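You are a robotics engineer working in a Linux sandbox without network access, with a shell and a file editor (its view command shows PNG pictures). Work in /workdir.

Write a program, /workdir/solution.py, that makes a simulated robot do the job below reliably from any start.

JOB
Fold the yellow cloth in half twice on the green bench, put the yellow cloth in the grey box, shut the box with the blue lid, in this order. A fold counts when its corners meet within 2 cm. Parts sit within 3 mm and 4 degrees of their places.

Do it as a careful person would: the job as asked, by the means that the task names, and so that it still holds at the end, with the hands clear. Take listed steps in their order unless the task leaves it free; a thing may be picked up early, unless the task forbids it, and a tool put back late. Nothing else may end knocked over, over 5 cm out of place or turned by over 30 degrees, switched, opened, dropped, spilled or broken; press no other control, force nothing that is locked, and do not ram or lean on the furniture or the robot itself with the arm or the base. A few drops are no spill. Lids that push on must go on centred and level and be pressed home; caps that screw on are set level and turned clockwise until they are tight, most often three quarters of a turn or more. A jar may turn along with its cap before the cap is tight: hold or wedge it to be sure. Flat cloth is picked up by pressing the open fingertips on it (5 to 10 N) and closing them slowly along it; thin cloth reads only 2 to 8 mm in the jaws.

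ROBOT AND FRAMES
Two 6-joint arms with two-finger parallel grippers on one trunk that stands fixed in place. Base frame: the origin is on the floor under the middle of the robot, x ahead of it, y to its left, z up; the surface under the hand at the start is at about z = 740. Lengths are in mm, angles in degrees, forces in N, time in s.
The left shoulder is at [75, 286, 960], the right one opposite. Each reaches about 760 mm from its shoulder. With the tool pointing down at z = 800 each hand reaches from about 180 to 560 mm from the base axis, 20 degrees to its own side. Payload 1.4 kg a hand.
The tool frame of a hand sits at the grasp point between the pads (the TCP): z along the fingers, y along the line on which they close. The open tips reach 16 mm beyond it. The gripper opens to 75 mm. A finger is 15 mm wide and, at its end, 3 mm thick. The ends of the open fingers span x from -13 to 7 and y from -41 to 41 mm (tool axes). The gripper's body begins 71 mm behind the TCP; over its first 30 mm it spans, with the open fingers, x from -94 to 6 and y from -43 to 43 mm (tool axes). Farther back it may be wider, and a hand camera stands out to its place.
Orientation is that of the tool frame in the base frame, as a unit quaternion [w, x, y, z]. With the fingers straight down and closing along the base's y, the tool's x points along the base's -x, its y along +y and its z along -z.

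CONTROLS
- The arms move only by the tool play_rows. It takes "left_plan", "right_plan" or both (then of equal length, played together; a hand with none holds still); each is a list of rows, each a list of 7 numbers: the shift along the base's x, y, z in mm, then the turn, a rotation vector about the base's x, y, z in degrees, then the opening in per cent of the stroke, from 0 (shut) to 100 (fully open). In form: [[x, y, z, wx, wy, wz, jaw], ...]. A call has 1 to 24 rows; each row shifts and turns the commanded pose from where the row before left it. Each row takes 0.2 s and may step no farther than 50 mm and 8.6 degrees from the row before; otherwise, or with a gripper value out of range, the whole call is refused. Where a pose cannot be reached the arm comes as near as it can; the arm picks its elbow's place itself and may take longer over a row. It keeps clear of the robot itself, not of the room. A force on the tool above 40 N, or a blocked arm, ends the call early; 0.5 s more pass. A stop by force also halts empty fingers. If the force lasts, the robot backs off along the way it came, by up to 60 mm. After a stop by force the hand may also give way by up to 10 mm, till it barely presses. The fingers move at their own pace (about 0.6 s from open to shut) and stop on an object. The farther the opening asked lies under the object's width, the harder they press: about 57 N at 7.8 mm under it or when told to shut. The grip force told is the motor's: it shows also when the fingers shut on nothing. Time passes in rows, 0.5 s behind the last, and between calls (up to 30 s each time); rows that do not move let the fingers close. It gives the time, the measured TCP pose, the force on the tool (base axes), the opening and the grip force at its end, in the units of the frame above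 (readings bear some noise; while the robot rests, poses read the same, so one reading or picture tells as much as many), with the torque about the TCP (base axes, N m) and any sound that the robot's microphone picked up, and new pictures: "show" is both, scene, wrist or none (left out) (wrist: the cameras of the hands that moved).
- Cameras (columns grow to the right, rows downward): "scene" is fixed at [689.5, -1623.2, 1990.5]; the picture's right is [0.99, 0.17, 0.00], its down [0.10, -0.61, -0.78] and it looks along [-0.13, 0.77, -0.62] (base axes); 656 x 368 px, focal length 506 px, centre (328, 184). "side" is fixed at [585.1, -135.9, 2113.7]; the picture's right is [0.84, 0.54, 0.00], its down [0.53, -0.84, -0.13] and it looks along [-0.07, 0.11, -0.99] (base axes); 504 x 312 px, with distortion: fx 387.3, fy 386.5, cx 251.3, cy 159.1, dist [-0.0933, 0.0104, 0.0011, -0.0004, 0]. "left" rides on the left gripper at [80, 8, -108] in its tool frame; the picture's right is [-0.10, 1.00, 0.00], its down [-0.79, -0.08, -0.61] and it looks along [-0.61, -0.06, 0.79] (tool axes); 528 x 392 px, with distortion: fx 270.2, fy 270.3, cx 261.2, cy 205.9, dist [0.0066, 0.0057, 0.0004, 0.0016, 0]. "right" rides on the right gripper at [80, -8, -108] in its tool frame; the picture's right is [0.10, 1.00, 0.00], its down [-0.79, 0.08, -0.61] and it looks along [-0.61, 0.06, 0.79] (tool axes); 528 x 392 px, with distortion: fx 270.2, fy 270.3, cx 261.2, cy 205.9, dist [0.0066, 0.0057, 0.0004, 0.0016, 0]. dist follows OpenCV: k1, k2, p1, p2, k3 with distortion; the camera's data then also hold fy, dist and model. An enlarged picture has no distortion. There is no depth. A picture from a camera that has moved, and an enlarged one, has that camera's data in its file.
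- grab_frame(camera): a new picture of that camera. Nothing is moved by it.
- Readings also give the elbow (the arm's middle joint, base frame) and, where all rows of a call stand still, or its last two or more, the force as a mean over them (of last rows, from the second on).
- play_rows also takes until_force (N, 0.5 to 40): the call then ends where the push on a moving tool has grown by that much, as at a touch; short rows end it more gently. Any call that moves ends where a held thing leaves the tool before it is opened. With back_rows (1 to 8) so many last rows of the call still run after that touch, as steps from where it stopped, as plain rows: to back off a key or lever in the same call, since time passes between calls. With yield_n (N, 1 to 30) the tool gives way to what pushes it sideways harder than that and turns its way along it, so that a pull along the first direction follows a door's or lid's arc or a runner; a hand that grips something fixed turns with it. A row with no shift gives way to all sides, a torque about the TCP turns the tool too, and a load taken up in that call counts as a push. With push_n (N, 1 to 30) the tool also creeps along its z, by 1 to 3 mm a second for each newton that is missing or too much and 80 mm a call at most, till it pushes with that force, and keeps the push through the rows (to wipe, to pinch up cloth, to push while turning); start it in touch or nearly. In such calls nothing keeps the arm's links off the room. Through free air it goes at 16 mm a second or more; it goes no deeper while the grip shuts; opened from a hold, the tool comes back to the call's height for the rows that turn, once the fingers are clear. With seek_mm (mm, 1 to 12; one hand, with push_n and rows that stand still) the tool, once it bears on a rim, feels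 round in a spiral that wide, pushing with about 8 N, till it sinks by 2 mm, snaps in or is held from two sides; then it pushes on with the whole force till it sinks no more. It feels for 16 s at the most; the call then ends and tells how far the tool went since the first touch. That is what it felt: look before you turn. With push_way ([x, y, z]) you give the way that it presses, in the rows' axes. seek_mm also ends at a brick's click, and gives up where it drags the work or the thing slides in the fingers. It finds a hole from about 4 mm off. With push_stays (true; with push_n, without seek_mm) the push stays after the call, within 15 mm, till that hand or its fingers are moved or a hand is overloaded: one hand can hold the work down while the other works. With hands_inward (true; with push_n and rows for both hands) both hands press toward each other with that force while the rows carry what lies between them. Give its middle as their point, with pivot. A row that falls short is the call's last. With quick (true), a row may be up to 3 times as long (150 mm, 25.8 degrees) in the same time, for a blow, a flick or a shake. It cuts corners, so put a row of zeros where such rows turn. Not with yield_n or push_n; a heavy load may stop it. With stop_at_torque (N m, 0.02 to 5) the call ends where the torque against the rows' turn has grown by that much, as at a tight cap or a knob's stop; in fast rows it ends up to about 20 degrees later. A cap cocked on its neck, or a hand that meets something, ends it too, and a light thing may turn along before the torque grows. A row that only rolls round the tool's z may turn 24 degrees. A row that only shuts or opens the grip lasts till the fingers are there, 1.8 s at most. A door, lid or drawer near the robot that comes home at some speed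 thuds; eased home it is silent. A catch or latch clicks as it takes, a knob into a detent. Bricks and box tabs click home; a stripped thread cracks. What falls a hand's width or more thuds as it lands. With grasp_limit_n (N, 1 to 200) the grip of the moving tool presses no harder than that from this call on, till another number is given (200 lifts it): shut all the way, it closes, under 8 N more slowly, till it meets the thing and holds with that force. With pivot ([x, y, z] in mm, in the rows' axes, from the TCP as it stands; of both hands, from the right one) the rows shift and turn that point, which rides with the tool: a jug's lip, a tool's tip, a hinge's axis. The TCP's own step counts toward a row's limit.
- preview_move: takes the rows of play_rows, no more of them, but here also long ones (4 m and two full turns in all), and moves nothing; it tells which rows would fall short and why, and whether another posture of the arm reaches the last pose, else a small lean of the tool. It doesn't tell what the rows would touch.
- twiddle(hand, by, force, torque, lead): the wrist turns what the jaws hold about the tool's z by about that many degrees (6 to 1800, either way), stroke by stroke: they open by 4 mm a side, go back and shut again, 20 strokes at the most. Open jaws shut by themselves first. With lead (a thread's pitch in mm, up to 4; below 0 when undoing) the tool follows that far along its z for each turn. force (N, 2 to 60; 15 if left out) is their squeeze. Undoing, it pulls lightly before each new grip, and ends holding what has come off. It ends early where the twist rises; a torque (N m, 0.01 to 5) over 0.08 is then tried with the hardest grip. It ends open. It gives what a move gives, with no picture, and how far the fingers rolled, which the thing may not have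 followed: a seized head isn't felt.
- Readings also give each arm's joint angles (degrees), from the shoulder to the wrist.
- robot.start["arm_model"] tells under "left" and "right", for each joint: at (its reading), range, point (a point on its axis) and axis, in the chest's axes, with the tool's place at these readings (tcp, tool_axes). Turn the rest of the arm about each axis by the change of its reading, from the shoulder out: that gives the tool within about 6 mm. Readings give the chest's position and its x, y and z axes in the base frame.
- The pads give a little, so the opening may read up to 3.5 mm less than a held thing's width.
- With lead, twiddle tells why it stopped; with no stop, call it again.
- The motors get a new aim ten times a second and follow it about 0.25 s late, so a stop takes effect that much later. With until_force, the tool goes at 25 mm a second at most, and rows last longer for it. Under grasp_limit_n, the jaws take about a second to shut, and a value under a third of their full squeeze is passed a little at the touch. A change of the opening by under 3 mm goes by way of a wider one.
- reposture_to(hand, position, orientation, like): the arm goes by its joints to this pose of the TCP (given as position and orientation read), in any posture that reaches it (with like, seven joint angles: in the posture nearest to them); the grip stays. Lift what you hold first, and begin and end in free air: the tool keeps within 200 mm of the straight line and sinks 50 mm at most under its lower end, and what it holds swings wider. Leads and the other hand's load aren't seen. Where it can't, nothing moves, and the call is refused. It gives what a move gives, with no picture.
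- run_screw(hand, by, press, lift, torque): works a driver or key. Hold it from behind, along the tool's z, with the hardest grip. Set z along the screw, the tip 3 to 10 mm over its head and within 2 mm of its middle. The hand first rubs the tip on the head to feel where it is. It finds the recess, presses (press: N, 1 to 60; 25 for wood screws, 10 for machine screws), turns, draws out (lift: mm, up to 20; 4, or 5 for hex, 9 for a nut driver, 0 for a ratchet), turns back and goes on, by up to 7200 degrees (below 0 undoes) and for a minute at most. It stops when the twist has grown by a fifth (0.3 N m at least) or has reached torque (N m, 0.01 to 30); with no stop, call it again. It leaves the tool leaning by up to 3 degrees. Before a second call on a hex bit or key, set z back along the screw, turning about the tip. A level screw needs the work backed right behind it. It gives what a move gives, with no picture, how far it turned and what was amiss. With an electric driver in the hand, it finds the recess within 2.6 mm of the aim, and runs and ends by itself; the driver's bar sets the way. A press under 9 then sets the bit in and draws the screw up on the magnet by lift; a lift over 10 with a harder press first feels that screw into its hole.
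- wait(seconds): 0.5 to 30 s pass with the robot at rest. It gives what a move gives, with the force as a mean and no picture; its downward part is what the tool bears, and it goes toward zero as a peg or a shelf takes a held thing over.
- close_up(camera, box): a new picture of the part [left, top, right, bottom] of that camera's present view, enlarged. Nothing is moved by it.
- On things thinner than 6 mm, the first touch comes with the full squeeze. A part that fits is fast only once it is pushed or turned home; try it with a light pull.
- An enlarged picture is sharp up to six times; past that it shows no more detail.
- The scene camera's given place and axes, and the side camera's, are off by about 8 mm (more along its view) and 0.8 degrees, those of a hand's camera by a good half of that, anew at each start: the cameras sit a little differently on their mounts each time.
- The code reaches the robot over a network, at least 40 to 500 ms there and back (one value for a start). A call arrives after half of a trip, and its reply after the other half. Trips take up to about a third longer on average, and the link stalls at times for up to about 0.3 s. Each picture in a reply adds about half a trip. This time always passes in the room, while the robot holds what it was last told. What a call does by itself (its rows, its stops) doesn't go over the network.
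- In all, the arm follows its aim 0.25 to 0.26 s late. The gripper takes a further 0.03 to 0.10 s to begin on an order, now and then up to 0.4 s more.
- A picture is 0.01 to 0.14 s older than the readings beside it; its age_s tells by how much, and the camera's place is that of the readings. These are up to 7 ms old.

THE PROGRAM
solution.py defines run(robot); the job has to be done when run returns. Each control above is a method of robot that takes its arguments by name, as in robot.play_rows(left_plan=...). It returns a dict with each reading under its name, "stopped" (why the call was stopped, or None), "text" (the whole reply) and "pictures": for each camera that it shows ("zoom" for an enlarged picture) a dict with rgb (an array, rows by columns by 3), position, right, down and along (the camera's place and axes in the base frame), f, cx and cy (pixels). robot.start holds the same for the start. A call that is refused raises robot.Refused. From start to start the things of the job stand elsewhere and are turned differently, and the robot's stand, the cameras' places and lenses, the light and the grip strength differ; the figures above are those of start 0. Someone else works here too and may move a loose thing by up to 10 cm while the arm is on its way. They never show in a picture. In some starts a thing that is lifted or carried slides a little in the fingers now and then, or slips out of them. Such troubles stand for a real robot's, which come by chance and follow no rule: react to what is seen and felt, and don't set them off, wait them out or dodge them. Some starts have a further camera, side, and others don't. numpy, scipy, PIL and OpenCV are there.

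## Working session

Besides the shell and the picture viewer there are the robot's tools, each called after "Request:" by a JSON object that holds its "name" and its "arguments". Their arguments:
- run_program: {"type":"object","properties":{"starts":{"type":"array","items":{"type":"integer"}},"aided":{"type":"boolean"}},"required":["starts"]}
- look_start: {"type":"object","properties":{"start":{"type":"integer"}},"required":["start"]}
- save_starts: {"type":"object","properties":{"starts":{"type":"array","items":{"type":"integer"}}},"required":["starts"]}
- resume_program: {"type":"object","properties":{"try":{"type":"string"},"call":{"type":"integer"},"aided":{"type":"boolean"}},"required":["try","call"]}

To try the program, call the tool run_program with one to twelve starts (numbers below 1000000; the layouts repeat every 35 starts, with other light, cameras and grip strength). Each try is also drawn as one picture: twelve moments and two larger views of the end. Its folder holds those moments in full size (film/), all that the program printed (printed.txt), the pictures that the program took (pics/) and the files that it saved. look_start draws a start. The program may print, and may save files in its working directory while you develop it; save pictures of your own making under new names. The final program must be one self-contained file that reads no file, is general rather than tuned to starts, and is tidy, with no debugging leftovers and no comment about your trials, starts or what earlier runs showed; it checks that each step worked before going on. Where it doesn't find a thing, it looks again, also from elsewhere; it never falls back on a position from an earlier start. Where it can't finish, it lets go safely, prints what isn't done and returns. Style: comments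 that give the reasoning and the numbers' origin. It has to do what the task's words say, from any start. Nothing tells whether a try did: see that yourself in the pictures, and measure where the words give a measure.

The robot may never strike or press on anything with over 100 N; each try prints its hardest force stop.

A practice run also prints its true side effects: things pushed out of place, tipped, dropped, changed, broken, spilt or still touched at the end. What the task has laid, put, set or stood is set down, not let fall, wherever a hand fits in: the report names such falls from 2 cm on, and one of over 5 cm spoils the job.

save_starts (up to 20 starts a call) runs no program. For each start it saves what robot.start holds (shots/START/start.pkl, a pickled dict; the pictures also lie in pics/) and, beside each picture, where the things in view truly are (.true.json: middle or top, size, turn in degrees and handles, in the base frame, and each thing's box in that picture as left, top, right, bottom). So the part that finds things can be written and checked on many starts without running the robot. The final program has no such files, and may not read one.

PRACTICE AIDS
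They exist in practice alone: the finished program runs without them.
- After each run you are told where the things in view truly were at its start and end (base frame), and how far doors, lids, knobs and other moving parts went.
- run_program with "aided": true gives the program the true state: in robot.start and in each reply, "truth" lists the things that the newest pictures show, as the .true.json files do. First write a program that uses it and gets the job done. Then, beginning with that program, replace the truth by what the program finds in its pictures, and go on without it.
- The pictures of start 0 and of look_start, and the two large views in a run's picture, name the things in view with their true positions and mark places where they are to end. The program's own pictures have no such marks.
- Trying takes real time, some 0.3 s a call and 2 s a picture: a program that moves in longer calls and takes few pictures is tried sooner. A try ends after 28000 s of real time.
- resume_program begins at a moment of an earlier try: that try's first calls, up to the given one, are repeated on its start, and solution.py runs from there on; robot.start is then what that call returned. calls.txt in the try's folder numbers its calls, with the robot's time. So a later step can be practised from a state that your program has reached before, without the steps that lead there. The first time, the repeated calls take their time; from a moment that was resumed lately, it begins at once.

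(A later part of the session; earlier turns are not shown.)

```bash
cd /workdir && ls && cat dev/x.sh dev/e.py dev/wrap.py && wc -l src/*.py && cat src/a_base.py
```

```text
__pycache__
dev
pics
runs
shots
solution.py
src
start0
# usage: x.sh exp.py 'VAR dict'
cd /workdir; echo "VAR=$2" > dev/_p.py; cat src/a_base.py src/b_job.py src/c_cloth.py src/d_lid.py src/dbg.py dev/_p.py $1 dev/wrap.py > solution.py; python3 -m py_compile solution.py; python3 -m pyflakes solution.py 2>/dev/null | grep -v "multiple\|unused\|redefinition"; date
def let_go(rig): raise Done
D.update(only2=1,diag=0)

_run=run
def run(robot):
    import traceback
    try: _run(robot)
    except Done: pass
    except BaseException as e: note('TROUBLE crash',repr(e),[f'{f.name}:{f.lineno}' for f in traceback.extract_tb(e.__traceback__)][1:])
  690 src/a_base.py
  118 src/b_job.py
  375 src/c_cloth.py
  172 src/d_lid.py
  317 src/dbg.py
 1672 total
import math
import re
from collections import namedtuple

import cv2
import numpy as np
from scipy import ndimage
from scipy.spatial.transform import Rotation

UP = np.array([0.0, 0.0, 1.0])
AHEAD = np.array([1.0, 0.0, 0.0])
DOWN = np.diag([-1.0, 1.0, -1.0])
JOINTS = [0, 1, 3, 4, 5, 6]
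STROKE = 75.0
EMPTY = 0.8
TIP = np.array([4.0, 0.0, 16.0])
APEX = np.array([7.0, 38.5, 14.0])
STIFFNESS = np.array([80.0, 80.0, 80.0, 10.0, 10.0, 10.0])
ERROR_MEAN = np.r_[np.zeros(6), 0.04, 0.06, 0.45, np.zeros(9)]
ERROR_SIGMA = np.r_[1.5, 1.5, 1.5, 3, 3, 3, 0.03, 0.04, 0.2, 4, 4, 8, 0.5, 0.5, 0.5, 15, 15, 15]
PLAY = np.array([0.2, 0.15, 0.15, 0.25, 0.25, 0.3])
EASINGS = sorted((math.hypot(tilt, twist), tilt, twist) for tilt in range(-30, 55, 5) for twist in range(0, 40, 6))
EDGE_TERMS = 5
CELL = 4.0
GRID = np.stack(np.meshgrid(np.arange(140, 900, CELL), np.arange(-640, 640, CELL), 0.0, indexing="ij"), -1)[:, :, 0]

Slab = namedtuple("Slab", "name colour half radius depth top knob")
LID = Slab("lid", "blue", 102.0, 10.0, 3.0, 9.0, 26.0)
BOX = Slab("box", "grey", 100.0, 9.0, 45.0, 45.0, 0.0)
KNOB = 13.0
# (z, least x, greatest x, half width at the least)
HULL = [(16, -13, 7, 0), (-12, -35, 15, 10), (-40, -60, 22, 20), (-71, -94, 30, 43), (-101, -94, 105, 43)]


class Trouble(Exception):
    """A step did not work."""


def turn(degrees):
    return cv2.Rodrigues(np.radians(np.asarray(degrees, float)))[0]


def turn_vector(matrix):
    return np.degrees(Rotation.from_matrix(matrix).as_rotvec())


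def unit(v):
    return np.asarray(v, float) / np.linalg.norm(v)


def heading(degrees):
    return np.array([np.cos(np.radians(degrees)), np.sin(np.radians(degrees)), 0.0])


def bearing(v):
    return np.degrees(np.arctan2(v[1], v[0]))


def wrap(degrees, period=360.0):
    return (degrees + period / 2) % period - period / 2


def hand_axes(yaw=0.0, tilt=0.0):
    return turn([0, 0, yaw]) @ turn([0, -tilt, 0]) @ DOWN


def fit(blocks, mean, sigma, scales, first=None):
    x = np.array(mean if first is None else first, float)
    weight = 1.0 / np.asarray(sigma, float) ** 2
    for scale in scales:
        normal, slope = np.diag(weight), weight * (x - mean)
        for function, index in blocks:
            part = x[index]
            miss = function(part)
            if len(miss) == 0:
                continue
            jac = np.array([function(part + 1e-3 * e) - miss for e in np.eye(len(part))]).T / 1e-3
            trust = 1.0 / (1.0 + (miss / scale) ** 2)
            normal[np.ix_(index, index)] += jac.T @ (jac * trust[:, None])
            slope[index] += jac.T @ (trust * miss)
        x -= np.linalg.solve(normal, slope)
    return x


class Arm:
    def __init__(self, name, start):
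        self.name = name
        self.side = 1 if name == "left" else -1
        model, chest = start["arm_model"][name], np.array(start["chest position"])
        self.zero = np.array(model["at"])[JOINTS]
        self.limits = np.array(model["range"])[JOINTS]
        self.points = np.array(model["point"])[JOINTS] + chest
        self.axes = np.array([unit(a) for a in np.array(model["axis"])[JOINTS]])
        self.tool = (np.array(model["tcp"]) + chest,
                     Rotation.from_matrix(np.array(model["tool_axes"]).T).as_matrix())
        self.base = self.points[0]
        place, rot, points, _ = self.chain(np.array([0, 0, 90, 90, 90, 0]))
        self.shoulder = points[1] - self.base
        self.wrist = rot.T @ (np.array([points[5][0], place[1], points[4][2]]) - place)
        forearm = points[3] - points[2]
        self.lengths = points[2][2] - points[1][2], np.linalg.norm(forearm), points[3][2] - points[4][2]
        self.crook = math.atan2(forearm[2], forearm[0])
        self.errors = ERROR_MEAN.copy()
        self.trim = np.zeros(6)
        self.read(start)
        self.command = self.chain(self.angles)[:2]
        self.adrift = True
        self.jaw = self.width
        place, axes = camera_pose(start["pictures"][name])
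        self.mount = (self.command[1].T @ (place - self.command[0]), self.command[1].T @ axes)

    def read(self, reply):
        self.angles = np.array(reply[self.name + "_joint angles"])[JOINTS]
        self.width = reply[self.name + "_gripper_width"]
        self.force = np.array(reply.get(self.name + "_mean force", reply[self.name + "_ft_force"]))

    def chain(self, angles):
        rot, shift, points, axes = np.eye(3), np.zeros(3), [], []
        for point, axis, angle in zip(self.points, self.axes, angles - self.zero):
            points.append(rot @ point + shift)
            axes.append(rot @ axis)
            rot = rot @ turn(axis * angle)
            shift = points[-1] - rot @ point
        return rot @ self.tool[0] + shift, rot @ self.tool[1], np.array(points), np.array(axes)

    def moments(self, angles):
        place, rot, points, axes = self.chain(angles)
        masses = [(2, points[2], 9.0), (3, points[3], 8.0), (6, place + rot @ [-40, 0, -120], 12.0)]
        return np.array([sum(np.cross(at - points[j], -UP * newtons) @ axes[j] / 1000
                             for link, at, newtons in masses if link > j) for j in (1, 2, 3)])

    def slack(self, angles, errors=None, moments=None):
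        errors = self.errors if errors is None else errors
        moments = self.moments(angles) if moments is None else moments
        return errors[:6] + np.r_[0, errors[6:9] * moments, 0, 0]

    def pose(self):
        place, rot = self.chain(self.angles + self.slack(self.angles))[:2]
        return place + self.errors[15:], rot

    def tip(self):
        place, rot = self.pose()
        return place + rot @ TIP

    def lens(self, errors=None):
        errors = self.errors if errors is None else errors
        return self.mount[0] + self.mount[1] @ errors[9:12], self.mount[1] @ turn(errors[12:15])

    def camera(self, angles, errors=None, moments=None, play=0.0):
        errors = self.errors if errors is None else errors
        place, rot = self.chain(angles + self.slack(angles, errors, moments) + play)[:2]
        offset, axes = self.lens(errors)
        return place + errors[15:] + rot @ offset, rot @ axes

    def solve(self, place, rot, margin=0.0):
        wrist = place - self.errors[15:] + rot @ self.wrist - self.base
        swing = math.atan2(wrist[1], wrist[0])
        cos, sin = math.cos(swing), math.sin(swing)
        x, _, z = (np.array([[cos, sin, 0], [-sin, cos, 0], [0, 0, 1]]) @ rot).T
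        pitch = math.atan2(z[0], z[2]) % (2 * math.pi)
        level = np.array([math.cos(pitch), 0, -math.sin(pitch)])
        roll = math.atan2(x @ [-z[1] * math.sin(pitch), math.hypot(z[0], z[2]), -z[1] * math.cos(pitch)], x @ level)
        upper, fore, link = self.lengths
        out = math.hypot(wrist[0], wrist[1]) - self.shoulder[0] - link * math.sin(pitch)
        high = wrist[2] - self.shoulder[2] - link * math.cos(pitch)
        bend = (out ** 2 + high ** 2 - upper ** 2 - fore ** 2) / (2 * upper * fore)
        if abs(bend) > math.cos(math.radians(3 * margin)):
            return None
        bend = math.acos(bend)
        lift = math.atan2(out, high) - math.atan2(fore * math.sin(bend), upper + fore * math.cos(bend))
        elbow = bend + self.crook
        angles = np.degrees([-self.side * swing, lift, elbow, pitch - lift - elbow,
                             math.pi / 2 + self.side * math.asin(z[1]), -self.side * roll])
        inside = (angles > self.limits[:, 0] + margin).all() and (angles < self.limits[:, 1] - margin).all()
        return angles if inside else None

    def reaches(self, tip, rot, margin=6.0):
        place = tip - rot @ TIP
        camera, palm = place + rot @ self.mount[0] - self.base, place - 100 * rot[:, 2] - self.base
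        clear = (camera[0] > 130 or camera[2] > -40) and palm[0] > 170
        return clear and self.solve(place, rot, margin) is not None

    def ease(self, tip, rot, margin=6.0):
        """The reachable axes nearest to the wanted ones, and how far they differ."""
        swing = bearing(tip - self.base)
        back = -np.sign(wrap(bearing(-rot[:, 0]) - swing))
        for cost, tilt, twist in EASINGS:
            eased = turn(heading(swing - 90) * tilt) @ turn(UP * back * twist) @ rot
            if self.reaches(tip, eased, margin):
                return eased, cost
        return rot, np.inf

    def aim(self, tip, rot):
        angles = self.solve(tip - rot @ TIP, rot)
        if angles is None:
            raise Trouble(f"the {self.name} hand cannot reach {np.round(tip)}")
        return angles - self.slack(angles)

    def order(self, tip, rot, push=None):
        angles = self.aim(tip, rot)
        if push is not None:
            points, axes = self.chain(angles)[2:]
            angles = angles + np.degrees(np.cross(axes, tip - points) @ push / 1000 / STIFFNESS)
        return self.chain(angles + self.trim)[:2]


def camera_pose(picture):
    axes = np.c_[picture["right"], picture["down"], picture["along"]]
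    return np.array(picture["position"], float), Rotation.from_matrix(axes).as_matrix()


class View:
    def __init__(self, picture, arm=None):
        self.rgb = picture["rgb"]
        self.arm = arm
        self.angles = None if arm is None else arm.angles.copy()
        self.place, self.axes = camera_pose(picture) if arm is None else arm.camera(arm.angles)
        self.focal = picture["f"]
        self.matrix = np.array([[picture["f"], 0, picture["cx"] - 0.5],
                                [0, picture.get("fy", picture["f"]), picture["cy"] - 0.5], [0, 0, 1]])
        self.dist = np.array(picture.get("dist", np.zeros(5)), float)
        hsv = cv2.cvtColor(cv2.GaussianBlur(self.rgb, (0, 0), 0.7), cv2.COLOR_RGB2HSV).astype(int)
        hue, sat, val = 2 * hsv[..., 0], hsv[..., 1], hsv[..., 2]
        self.yellow = (hue > 32) & (hue < 70) & (sat > 145) & (val > 35)
        self.green = (hue > 80) & (hue < 190) & (sat > 45) & (val > 18)
        self.blue = (hue > 205) & (hue < 250) & (sat > 80) & (val > 40)
        self.grey = (sat < 60) & (val > 55) & ~self.green

    def rays(self, pixels):
        if len(pixels) == 0:
            return np.zeros((0, 3))
        flat = cv2.undistortPoints(np.array(pixels, float).reshape(-1, 1, 2), self.matrix, self.dist)
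        return np.c_[flat.reshape(-1, 2), np.ones(len(pixels))]

    def on_level(self, pixels, z):
        rays = self.rays(pixels) @ self.axes.T
        return self.place + rays * ((z - self.place[2]) / np.minimum(rays[:, 2:], -1e-3))

    def pixels(self, points):
        local = (np.asarray(points, float).reshape(-1, 3) - self.place) @ self.axes
        flat = local[:, :2] / np.maximum(local[:, 2:], 1e-6)
        ahead = (local[:, 2] > 1) & (np.abs(flat).max(axis=1) < 1.5)
        x, y = np.where(ahead[:, None], flat, 0.0).T
        k1, k2, p1, p2, k3 = self.dist
        r2 = x * x + y * y
        radial = 1 + r2 * (k1 + r2 * (k2 + r2 * k3))
        bent = np.c_[x * radial + 2 * p1 * x * y + p2 * (r2 + 2 * x * x),
                     y * radial + p1 * (r2 + 2 * y * y) + 2 * p2 * x * y]
        return np.where(ahead[:, None], bent * np.diag(self.matrix)[:2] + self.matrix[:2, 2], -1e4)

    def at(self, image, pixels, order=0):
        pixels = np.asarray(pixels)
        return ndimage.map_coordinates(image, [pixels[..., 1], pixels[..., 0]], order=order)

    def border(self, mask, outside, shade, every=5):
        """Sub-pixel points where the mask meets the outside mask."""
        labels, _ = ndimage.label(mask)
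        mask = mask & (np.bincount(labels.ravel())[labels] > 300)
        contours = cv2.findContours(mask.astype(np.uint8), cv2.RETR_EXTERNAL, cv2.CHAIN_APPROX_NONE)[0]
        if not contours:
            return np.zeros((0, 2))
        pixels = np.vstack([c[::every, 0] for c in contours])
        pixels = pixels[((pixels > 6) & (pixels < np.array(mask.shape[::-1]) - 7)).all(axis=1)]
        slope = np.dstack(np.gradient(cv2.GaussianBlur(mask.astype(np.float32), (0, 0), 2))[::-1])
        out = -slope[pixels[:, 1], pixels[:, 0]]
        out /= np.linalg.norm(out, axis=1, keepdims=True) + 1e-9
        keep = self.at(outside, pixels + 5 * out) & self.at(outside, pixels + 3 * out)
        pixels, out = pixels[keep], out[keep]
        steps = np.arange(-4, 4.01, 0.25)
        profile = self.at(shade, pixels[:, None] + steps[:, None] * out[:, None], 1)
        high, low = profile[:, :4].mean(axis=1), profile[:, -4:].mean(axis=1)
        share = np.clip((profile - low[:, None]) / (high - low + 1e-6)[:, None], 0, 1)
        return pixels + out * (0.25 * share.sum(axis=1) - 4.125)[:, None]

    def yellowness(self):
        return self.rgb.astype(np.float32) @ np.float32([1.0, 0.3, -0.8])

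    def rim(self, colour):
        rgb = self.rgb.astype(np.float32)
        return self.border(getattr(self, colour), self.green, rgb @ np.float32([0.5, -1.0, 0.5]), 3)

    def cloth_border(self, every=5):
        return self.border(self.yellow, self.green, self.yellowness(), every)


def finger_apexes(view):
    """Pixels of the two finger ends, each only where cloth lies behind it."""
    arm, found = view.arm, {}
    shade = view.yellowness()
    for sign in (1, -1):
        local = (APEX * [1, sign, 1] - arm.mount[0]) @ arm.mount[1]
        u, v = np.round(view.matrix @ local / local[2])[:2].astype(int)
        left, top = u - 40, v - 35
        patch, cloth = shade[top:v + 35, left:u + 40], view.yellow[top:v + 35, left:u + 40]
        if cloth.mean() < 0.3:
            continue
        bright, dark = np.median(patch[cloth]), np.percentile(patch, 2)
        fine = cv2.resize(patch, None, fx=4, fy=4, interpolation=cv2.INTER_LINEAR)
        labels, _ = ndimage.label(fine < (bright + dark) / 2)
        lowest = labels[-1][labels[-1] > 0]
        if len(lowest) == 0:
            continue
        rows, columns = np.nonzero(labels == np.bincount(lowest).argmax())
        end = rows < rows.min() + 8
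        apex = np.array([left + (columns[end].mean() + 0.5) / 4 - 0.5, top + rows.min() / 4 - 0.5])
        around = np.linspace(np.pi, 2 * np.pi, 9)
        if rows.min() > 8 and np.ptp(columns[end]) < 40 and view.at(
                view.yellow, apex + 6 * np.c_[np.cos(around), np.sin(around)]).all():
            found[sign] = apex
    return found
< truncated lines 337-433 >
...ys[:, 2], -0.05)
            off, normals = outline_miss(place[:2] + ways[:, :2] * depth[:, None],
                                        x[:8].reshape(4, 2), x[9:shape].reshape(4, -1))
            slant = np.abs(ways[:, 2]) / np.hypot(ways[:, 2], (ways[:, :2] * normals).sum(axis=1))
            return off * slant * view.focal / depth / 0.7
        return miss

    def apex_block(view, sign, ray):
        def miss(x):
            offset, axes = view.arm.lens(x)
            local = (APEX * [1, sign, 1] - offset) @ axes
            return (local[:2] / local[2] - ray[:2]) * view.focal / 0.7
        return miss

    def square(x):
        sides = np.linalg.norm(x.reshape(4, 2) - np.roll(x.reshape(4, 2), 1, axis=0), axis=1)
        return np.r_[(sides - sides.mean()) / 4, (np.linalg.norm(x[:2] - x[4:6]) - np.linalg.norm(x[2:4] - x[6:])) / 10]

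    def anchor_block(arm):
        angles = np.mean([view.angles for view in views if view.arm is arm], axis=0)
        read, moments = arm.chain(angles)[0], arm.moments(angles)
        return lambda x: (arm.chain(angles + arm.slack(angles, x, moments))[0] + x[15:] - read) / 4

    blocks += [(square, np.arange(8))] + [(anchor_block(arm), own[arm]) for arm in arms]
    for view in views:
        play = sum(map(len, mean)) + np.arange(6)
        mean.append(np.zeros(6))
        sigma.append(PLAY)
        pixels = view.cloth_border()
        near = np.linalg.norm(view.on_level(pixels, bench) - corners.mean(axis=0), axis=1) < 300
        edges.append((edge_block(view, view.rays(pixels[near]), view.arm.moments(view.angles)),
                      np.r_[np.arange(shape), own[view.arm], play]))
        blocks += [(apex_block(view, sign, view.rays([pixel])[0]), own[view.arm])
                   for sign, pixel in finger_apexes(view).items()]
    x = fit(edges + blocks, np.concatenate(mean), np.concatenate(sigma), [60, 40, 25, 15, 10, 6, 4, 3, 2, 2, 2, 2])
    for arm in arms:
        arm.errors = x[own[arm]]
    misses = [np.percentile(np.abs(f(x[i])), 75) * 0.7 if len(f(x[i])) else 0.0 for f, i in edges]
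    play = np.abs([x[i[-6:]] / PLAY for _, i in edges]).max()
    note("calibrate", x[8], np.round(misses, 2).tolist(), play, len(blocks) - 3)  #D
    return Sheet(np.c_[x[:8].reshape(4, 2), np.full(4, x[8])], x[9:shape].reshape(4, -1)), max(misses) < 1.5 and play < 4


def spot_slab(views, slab, height, least=0.25):
    """Rough pose of the box or lid: a square rimmed with its colour, with green all round it."""
    counts = np.zeros((3, GRID[..., 0].size))
    for view in views:
        pixels = view.pixels(GRID + UP * height)
        counts += [view.at(mask, pixels) for mask in (getattr(view, slab.colour), view.yellow, view.green)]
    seen = counts.sum(axis=0).reshape(GRID.shape[:2]) > 0
    own, yellow, green = (counts / (counts.sum(axis=0) + 1e-6)).reshape(3, *GRID.shape[:2]).astype(np.float32)
    reach = np.arange(-38, 39) * CELL
    offsets = np.stack(np.meshgrid(reach, reach, 0.0, indexing="ij"), -1)[:, :, 0]
    best = 0.0, None
    for yaw in range(-42, 48, 6):
        out = np.abs(offsets @ turn(UP * yaw)).max(axis=-1) - slab.half
        score = 1.0
        for share, low, high in ((own + yellow, -slab.half - 1, -2), (own, -18, -2), (green + 0.4 * ~seen, 2, 18)):
            zone = ((out > low) & (out < high)).astype(np.float32)
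            score = score * cv2.filter2D(share.astype(np.float32), -1, zone / zone.sum(), borderType=cv2.BORDER_CONSTANT)
        if score.max() > best[0]:
            best = score.max(), (GRID.reshape(-1, 3)[score.argmax()] + UP * height, turn(UP * yaw))
    note("spot", slab.name, best[0], best[1] and (best[1][0], bearing(best[1][1][:, 0])))  #D
    return best[1] if best[0] > least else None


def trace_slab(views, slab, guess, sigma, gate=25.0):
    """Fits the silhouette; gives the pose and how many of the four sides were seen to fit."""
    rays = [view.rays(view.rim(slab.colour)) @ view.axes.T for view in views]
    eyes = np.vstack([np.tile(view.place, (len(own), 1)) for view, own in zip(views, rays)])
    rays = np.vstack(rays)
    steep = rays[:, 2] < -0.3
    eyes, rays = eyes[steep], rays[steep]

    def pose(x):
        return guess[0] + x[:3], turn(x[3:]) @ guess[1]

    def grazes(x):
        place, rot = pose(x)
        start, way = (eyes - place) @ rot, rays @ rot
        depth = (np.linspace(0, -slab.depth, 2 + int(slab.depth / 6)) - start[:, 2:]) / way[:, 2:]
        points = start[:, None, :2] + way[:, None, :2] * depth[..., None]
        corner = np.abs(points) - (slab.half - slab.radius)
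        out = np.linalg.norm(np.maximum(corner, 0), axis=-1) + np.minimum(corner.max(axis=-1), 0) - slab.radius
        return out.min(axis=1), points[np.arange(len(out)), out.argmin(axis=1)]

    near = np.abs(grazes(np.zeros(6))[0]) < gate
    eyes, rays = eyes[near], rays[near]
    x = fit([(lambda x: grazes(x)[0], np.arange(6))], np.zeros(6), sigma, [15, 10, 6, 3, 2, 1, 1, 0.7])
    out, points = grazes(x)
    points = points[np.abs(out) < 1.5]
    sides = np.bincount(np.round(np.arctan2(points[:, 1], points[:, 0]) / (np.pi / 2)).astype(int) % 4, minlength=4)
    note("trace", slab.name, pose(x)[0], turn_vector(pose(x)[1]), sides, len(out), np.round(np.median(np.abs(out)), 2) if len(out) else None)  #D
    return pose(x), int((sides >= 10).sum())


def between(a, b, t):
    return a[0] + t * (b[0] - a[0]), turn(t * turn_vector(b[1] @ a[1].T)) @ a[1]


def viewpoint(arm, target, distance, yaw, tilt=0.0, ahead=22.0):
    """A pose from which the hand camera sees the target, `ahead` degrees off the tool's z."""
    for extra in range(0, 60, 5):
        rot = turn(heading(bearing(target - arm.base) - 90) * extra) @ hand_axes(yaw, tilt)
        sight = rot @ [-np.sin(np.radians(ahead)), 0, np.cos(np.radians(ahead))]
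        tip = target - distance * sight + rot @ (TIP - arm.mount[0])
        if arm.reaches(tip, rot):
            return tip, rot
    return None


class Rig:
    def __init__(self, robot):
        self.robot = robot
        self.left, self.right = self.arms = [Arm(name, robot.start) for name in ("left", "right")]
        self.fixed = [name for name in ("scene", "side") if name in robot.start["pictures"]]
        self.bench = 740.0
        self.reply = robot.start
        self.free = np.zeros(GRID.shape[:2], bool)
        self.places = {"cloth": None, "box": None, "lid": None}
        self.size = None

    def play(self, commands, jaws=None, **options):
        """commands: arm -> list of commanded poses, one for each row."""
        count, done = len(next(iter(commands.values()))), 0
        while done < count:
            part, plans = range(done, min(done + 24, count)), {}
            for arm, poses in commands.items():
                rows = plans[arm.name + "_plan"] = []
                for k in part:
                    arm.jaw = arm.jaw if jaws is None else jaws[k]
                    step = np.r_[poses[k][0] - arm.command[0], turn_vector(poses[k][1] @ arm.command[1].T)]
                    step /= max(1.0, np.linalg.norm(step[:3]) / 49, np.linalg.norm(step[3:]) / 8.5)
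                    rows.append([*step.tolist(), float(np.clip(100 * arm.jaw / STROKE, 0, 100))])
                    arm.command = arm.command[0] + step[:3], turn(step[3:]) @ arm.command[1]
            self.reply = self.robot.play_rows(**plans, **options)
            for arm in self.arms:
                arm.read(self.reply)
            stopped, done = self.reply["stopped"] or "", part.stop
            if stopped or "out of reach" in self.reply["text"]:
                note("STOPPED", self.reply["time_s"], [k.replace("out of reach, approached as far as the arm can","short")[:105] for k in self.reply["text"].split("\n") if not re.match("(left|right|chest|time)[_ ][a-z_ ]*:|stops so|.*joints allow", k)], [a.width for a in commands])  #D
                for arm in commands:
                    if stopped or arm.name + " hand out of reach" in self.reply["text"]:
                        arm.command, arm.adrift = arm.chain(arm.angles)[:2], True
                row = re.search(r"row (\d+)", stopped)
                if row and "left the tool" in stopped and all(arm.width > EMPTY for arm in commands):
                    done = min(part.start + int(row.group(1)), count - 1)
                elif stopped or max(map(float, re.findall(r"short by ([\d.]+) mm", self.reply["text"])), default=99) > 12:
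                    return False
        return True

    def follow(self, tracks, speed, jaw=None, **options):
        """tracks: arm -> commanded poses to pass through; speed in mm/s."""
        tracks = {arm: [arm.command] + list(track) for arm, track in tracks.items()}
        cost = np.max([[max(np.linalg.norm(b[0] - a[0]) / (0.2 * speed),
                            np.linalg.norm(turn_vector(b[1] @ a[1].T)) / min(8.0, 0.1 * speed), 1e-6)
                        for a, b in zip(track, track[1:])] for track in tracks.values()], axis=0)
        marks = np.r_[0, np.cumsum(cost)]
        pace = np.ones(int(np.ceil(marks[-1])) + 1)
        pace[0] = pace[-1] = 0.5
        where = np.interp(np.cumsum(pace) / pace.sum() * marks[-1], marks, np.arange(len(marks)))
        legs = np.minimum(where.astype(int), len(cost) - 1)
        commands = {arm: [between(track[k], track[k + 1], w - k) for k, w in zip(legs, where)]
                    for arm, track in tracks.items()}
        return self.play(commands, None if jaw is None else [jaw] * len(where), **options)

    def move(self, stations, speed=100.0, jaw=None):
        """stations: a list of dicts arm -> (tip, axes), passed in straight lines."""
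        if not self.follow({arm: [arm.order(*poses[arm]) for poses in stations] for arm in stations[0]}, speed, jaw):
            raise Trouble("a move was cut short")

    def travel(self, goals, jaw=None):
        tracks = {}
        for arm, (tip, rot) in goals.items():
            arm.trim = np.zeros(6)
            goal = arm.aim(tip, rot)
            track = [arm.chain(arm.angles + t * (goal - arm.angles))[:2] for t in np.linspace(0, 1, 9)]
            floor = min(track[0][0][2], track[-1][0][2])
            tracks[arm] = [(place + UP * max(0.0, floor - place[2]), axes) for place, axes in track[1:]]
        if not self.follow(tracks, 220.0, jaw):
            return False
        for arm in goals:
            if arm.adrift:
                self.anchor(arm)
        return True

    def allows(self, stations):
        """Asks the robot whether it would pass these stations clear of itself."""
        plans = {}
        for arm in stations[0]:
            if any(arm.solve(poses[arm][0] - poses[arm][1] @ TIP, poses[arm][1]) is None for poses in stations):
                return False
            track = [arm.command] + [arm.order(*poses[arm]) for poses in stations]
            plans[arm.name + "_plan"] = [[*(b[0] - a[0]).tolist(), *turn_vector(b[1] @ a[1].T).tolist(), min(100.0, 100 * arm.jaw / STROKE)]
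                                         for a, b in zip(track, track[1:])]
        text = self.robot.preview_move(**plans)["text"]
        if "fall short" in text: note("preview", text[:150])  #D
        return "fall short" not in text

    def anchor(self, arm):
        x, y, z, w = Rotation.from_matrix(arm.command[1]).as_quat()
        try:
            self.reply = self.robot.reposture_to(hand=arm.name, position=arm.command[0].tolist(), orientation=[w, x, y, z],
                                                 like=self.reply[arm.name + "_joint angles"])
        except self.robot.Refused:
            return
        arm.read(self.reply)
        arm.adrift = False

    def settle(self, poses, tolerance=1.0):
        for _ in range(3):
            off = {arm: pose for arm, pose in poses.items()
                   if np.linalg.norm((arm.tip() - pose[0]) * [1, 1, 0.5]) > tolerance
                   or np.linalg.norm(turn_vector(arm.pose()[1] @ pose[1].T)) > 0.5 * tolerance}
            if not off:
                break
            for arm, pose in off.items():
                arm.trim = np.clip(arm.trim + 0.8 * (arm.aim(*pose) - arm.angles), -2, 2)
            self.play({arm: [arm.order(*pose)] * 2 for arm, pose in off.items()})
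        show(self, "settled", list(poses), poses)  #D

    def press(self, poses, force):
        tracks = {arm: [arm.order(tip - UP, rot), arm.order(tip, rot, -force * UP)] for arm, (tip, rot) in poses.items()}
        if not self.follow(tracks, 40.0):
            raise Trouble("the hand met something on its way down")

    def hold(self, arms, jaws):
        return self.play({arm: [arm.command] * len(jaws) for arm in arms}, jaws)

    def home(self, arm):
        return np.array([280.0, arm.side * 330.0, self.bench + 220]), hand_axes()

    def look(self, arm):
        return View(self.robot.grab_frame(camera=arm.name)["pictures"][arm.name], arm)

    def look_fixed(self):
        return [View(self.robot.grab_frame(camera=name)["pictures"][name]) for name in self.fixed]

    def chart(self, views):
        free, taken = False, False
        for view in views:
            pixels = view.pixels(GRID + UP * self.bench)
            free = free | view.at(view.green | view.yellow, pixels)
            taken = taken | view.at(view.blue | view.grey, pixels)
        self.free = np.where(free | taken, free, self.free.ravel()).reshape(self.free.shape)

    def room(self):
        """A function: how far points lie inside the free part of the bench (below 0: outside)."""
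        free = ndimage.binary_closing(self.free, iterations=2)
        depth = CELL * (ndimage.distance_transform_edt(free) - ndimage.distance_transform_edt(~free))
        return lambda points: ndimage.map_coordinates(depth, ((points - GRID[0, 0])[:, :2] / CELL).T, order=1, mode="nearest")

    def gap(self, points):
        """How near the points come to the box, the lid or its knob."""
        least = np.inf
        for slab in (BOX, LID):
            pose = self.places[slab.name]
            if pose is not None:
                local = (points - pose[0]) @ pose[1]
                for half, top in ((slab.half, 0.0), (KNOB, slab.knob)):
                    out = np.c_[np.abs(local[:, :2]) - half, local[:, 2] - top]
                    least = min(least, (np.linalg.norm(np.maximum(out, 0), axis=1) + np.minimum(out.max(axis=1), 0)).min())
        return least


def hull(stations, jaw):
    """Points on the outside of the hands at these stations."""
    local = np.array([(x, sign * max(half, jaw / 2 + 4), z) for z, low, high, half in HULL
                      for x in np.linspace(low, high, 5) for sign in (-1, 0, 1)]) - TIP
    return np.vstack([tip + local @ rot.T for poses in stations for tip, rot in poses.values()])


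def eased(poses):
    return {arm: (tip, arm.ease(tip, rot)[0]) for arm, (tip, rot) in poses.items()}


def shifted(poses, shift):
    return {arm: (tip + shift, rot) for arm, (tip, rot) in poses.items()}


def raised(poses, height):
    return eased(shifted(poses, UP * height))
```

```bash
cd /workdir && cat src/b_job.py
```

```text
# (forward, outward, distance, yaw, tilt, ahead)
SURVEY = [(0, 120, 380, -10, 0, 18), (0, 120, 330, -95, 0, 20), (60, 130, 260, 45, -10, 15),
          (40, 90, 230, -25, 20, 31), (-90, 160, 260, -50, 0, 15)]
SEARCH = [(400, 150), (600, 150), (400, 400), (600, 400)]


def view_from(rig, goals):
    goals = {arm: goal for arm, goal in goals.items() if goal is not None}
    if goals:
        rig.travel(goals, STROKE)
        rig.hold(list(goals), [STROKE])
    return [rig.look(arm) for arm in goals]


def search(rig, finder):
    """Looks all over the bench till the finder gives something."""
    views = rig.look_fixed()
    for x, y in SEARCH:
        found = finder(views)
        if found is not None:
            return found
        views += view_from(rig, {arm: viewpoint(arm, np.array([x, arm.side * y, rig.bench]), 400, 0) for arm in rig.arms})
    return finder(views)


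def note_slabs(rig, views, least):
    rig.chart(views)
    for slab in (BOX, LID):
        rig.places[slab.name] = spot_slab(views, slab, rig.bench + slab.top, least) or rig.places[slab.name]


def survey(rig):
    for _ in range(3):
        corners = search(rig, lambda views: find_cloth(views, rig.bench))
        if corners is None:
            raise Trouble("the cloth is not to be seen")
        views = []
        for forward, outward, distance, yaw, tilt, ahead in SURVEY:
            views += view_from(rig, {arm: viewpoint(arm, corners.mean(axis=0) + [forward, arm.side * outward, 0],
                                                    distance, arm.side * yaw, tilt, ahead) for arm in rig.arms})
        corners = find_cloth(views, rig.bench)
        if corners is None:
            continue
        sheet, agreed = calibrate(rig.arms, views, corners, rig.bench)
        if agreed:
            rig.bench = sheet.middle[2]
            for view in views:
                view.place, view.axes = view.arm.camera(view.angles)
            note_slabs(rig, views, 0.25)
            rig.places["cloth"], rig.size = sheet.middle, sheet.lengths.mean()
            return sheet
        for arm in rig.arms:
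            arm.errors = ERROR_MEAN.copy()
    raise Trouble("the pictures of the cloth do not agree")


def inspect(rig):
    for _ in range(3):
        middle = rig.places["cloth"]
        views = view_from(rig, {arm: viewpoint(arm, middle + [0, arm.side * 120, 0], 350, -65 * arm.side, ahead=19) for arm in rig.arms})
        note_slabs(rig, views, 0.45)
        sheet = trace_sheet(views, rig.bench, 10.0)
        if sheet is None:
            corners = search(rig, lambda views: find_cloth(views, rig.bench))
            if corners is None:
                break
            rig.places["cloth"] = corners.mean(axis=0)
            continue
        rig.places["cloth"] = sheet.middle
        note("inspect", np.round(sheet.corners[:, :2]).tolist(), sheet.lengths); draw(rig, views, sheet, "inspect")  #D
        if np.linalg.norm(sheet.middle - middle) < 50:
            return sheet
    raise Trouble("the cloth is not to be seen")


def locate(rig, slab, arm, height=None):
    """The box or lid as one hand's camera sees it from above."""
    height = rig.bench + slab.top if height is None else height
    for _ in range(4):
        guess = rig.places[slab.name] or search(rig, lambda views: spot_slab(views, slab, height))
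        if guess is None:
            break
        views = view_from(rig, {arm: viewpoint(arm, guess[0], 310, 0, -10, 21)})
        for view in views: keep(view.rgb, "locate")  #D
        pose = rig.places[slab.name] = spot_slab(views, slab, height) if views else None
        if pose is not None and np.linalg.norm(pose[0] - guess[0]) < 40:
            pose, sides = trace_slab(views, slab, pose, [10, 10, 1.5, 0.2, 0.2, 5])
            if sides >= 3:
                rig.chart(views)
                rig.places[slab.name] = pose
                return pose, views[0]
    raise Trouble(f"the {slab.name} is not to be seen")


def lies_still(views, sheet):
    points = np.array([sheet.on_edge(k, share) - 9 * sheet.normals[k] + 2 * UP for k in range(4) for share in np.linspace(0.1, 0.9, 9)])
    return sum(view.at(view.green, view.pixels(points)).sum() for view in views) < 3


def extent(view, start, way):
    """How far the cloth reaches from a point along a way, or None where its end is hidden."""
    steps = np.arange(40, 200, 1.0)
    pixels = view.pixels(start + np.outer(steps, way))
    yellow, green = view.at(view.yellow, pixels), view.at(view.green, pixels)
    if not yellow.any():
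        return None
    last = np.nonzero(yellow)[0].max()
    return steps[last] if green[last:last + 12].any() else None


def edge_shift(view, point, inward, half, height):
    """How far inward of a point the cloth's outline passes, or None where it is not seen there."""
    seen = view.on_level(view.cloth_border(1), point[2] + height) - point
    seen = seen[(np.abs(seen @ np.cross(UP, inward)) < half) & (np.abs(seen @ inward) < 16)]
    return np.median(seen @ inward) if len(seen) >= 8 else None
```

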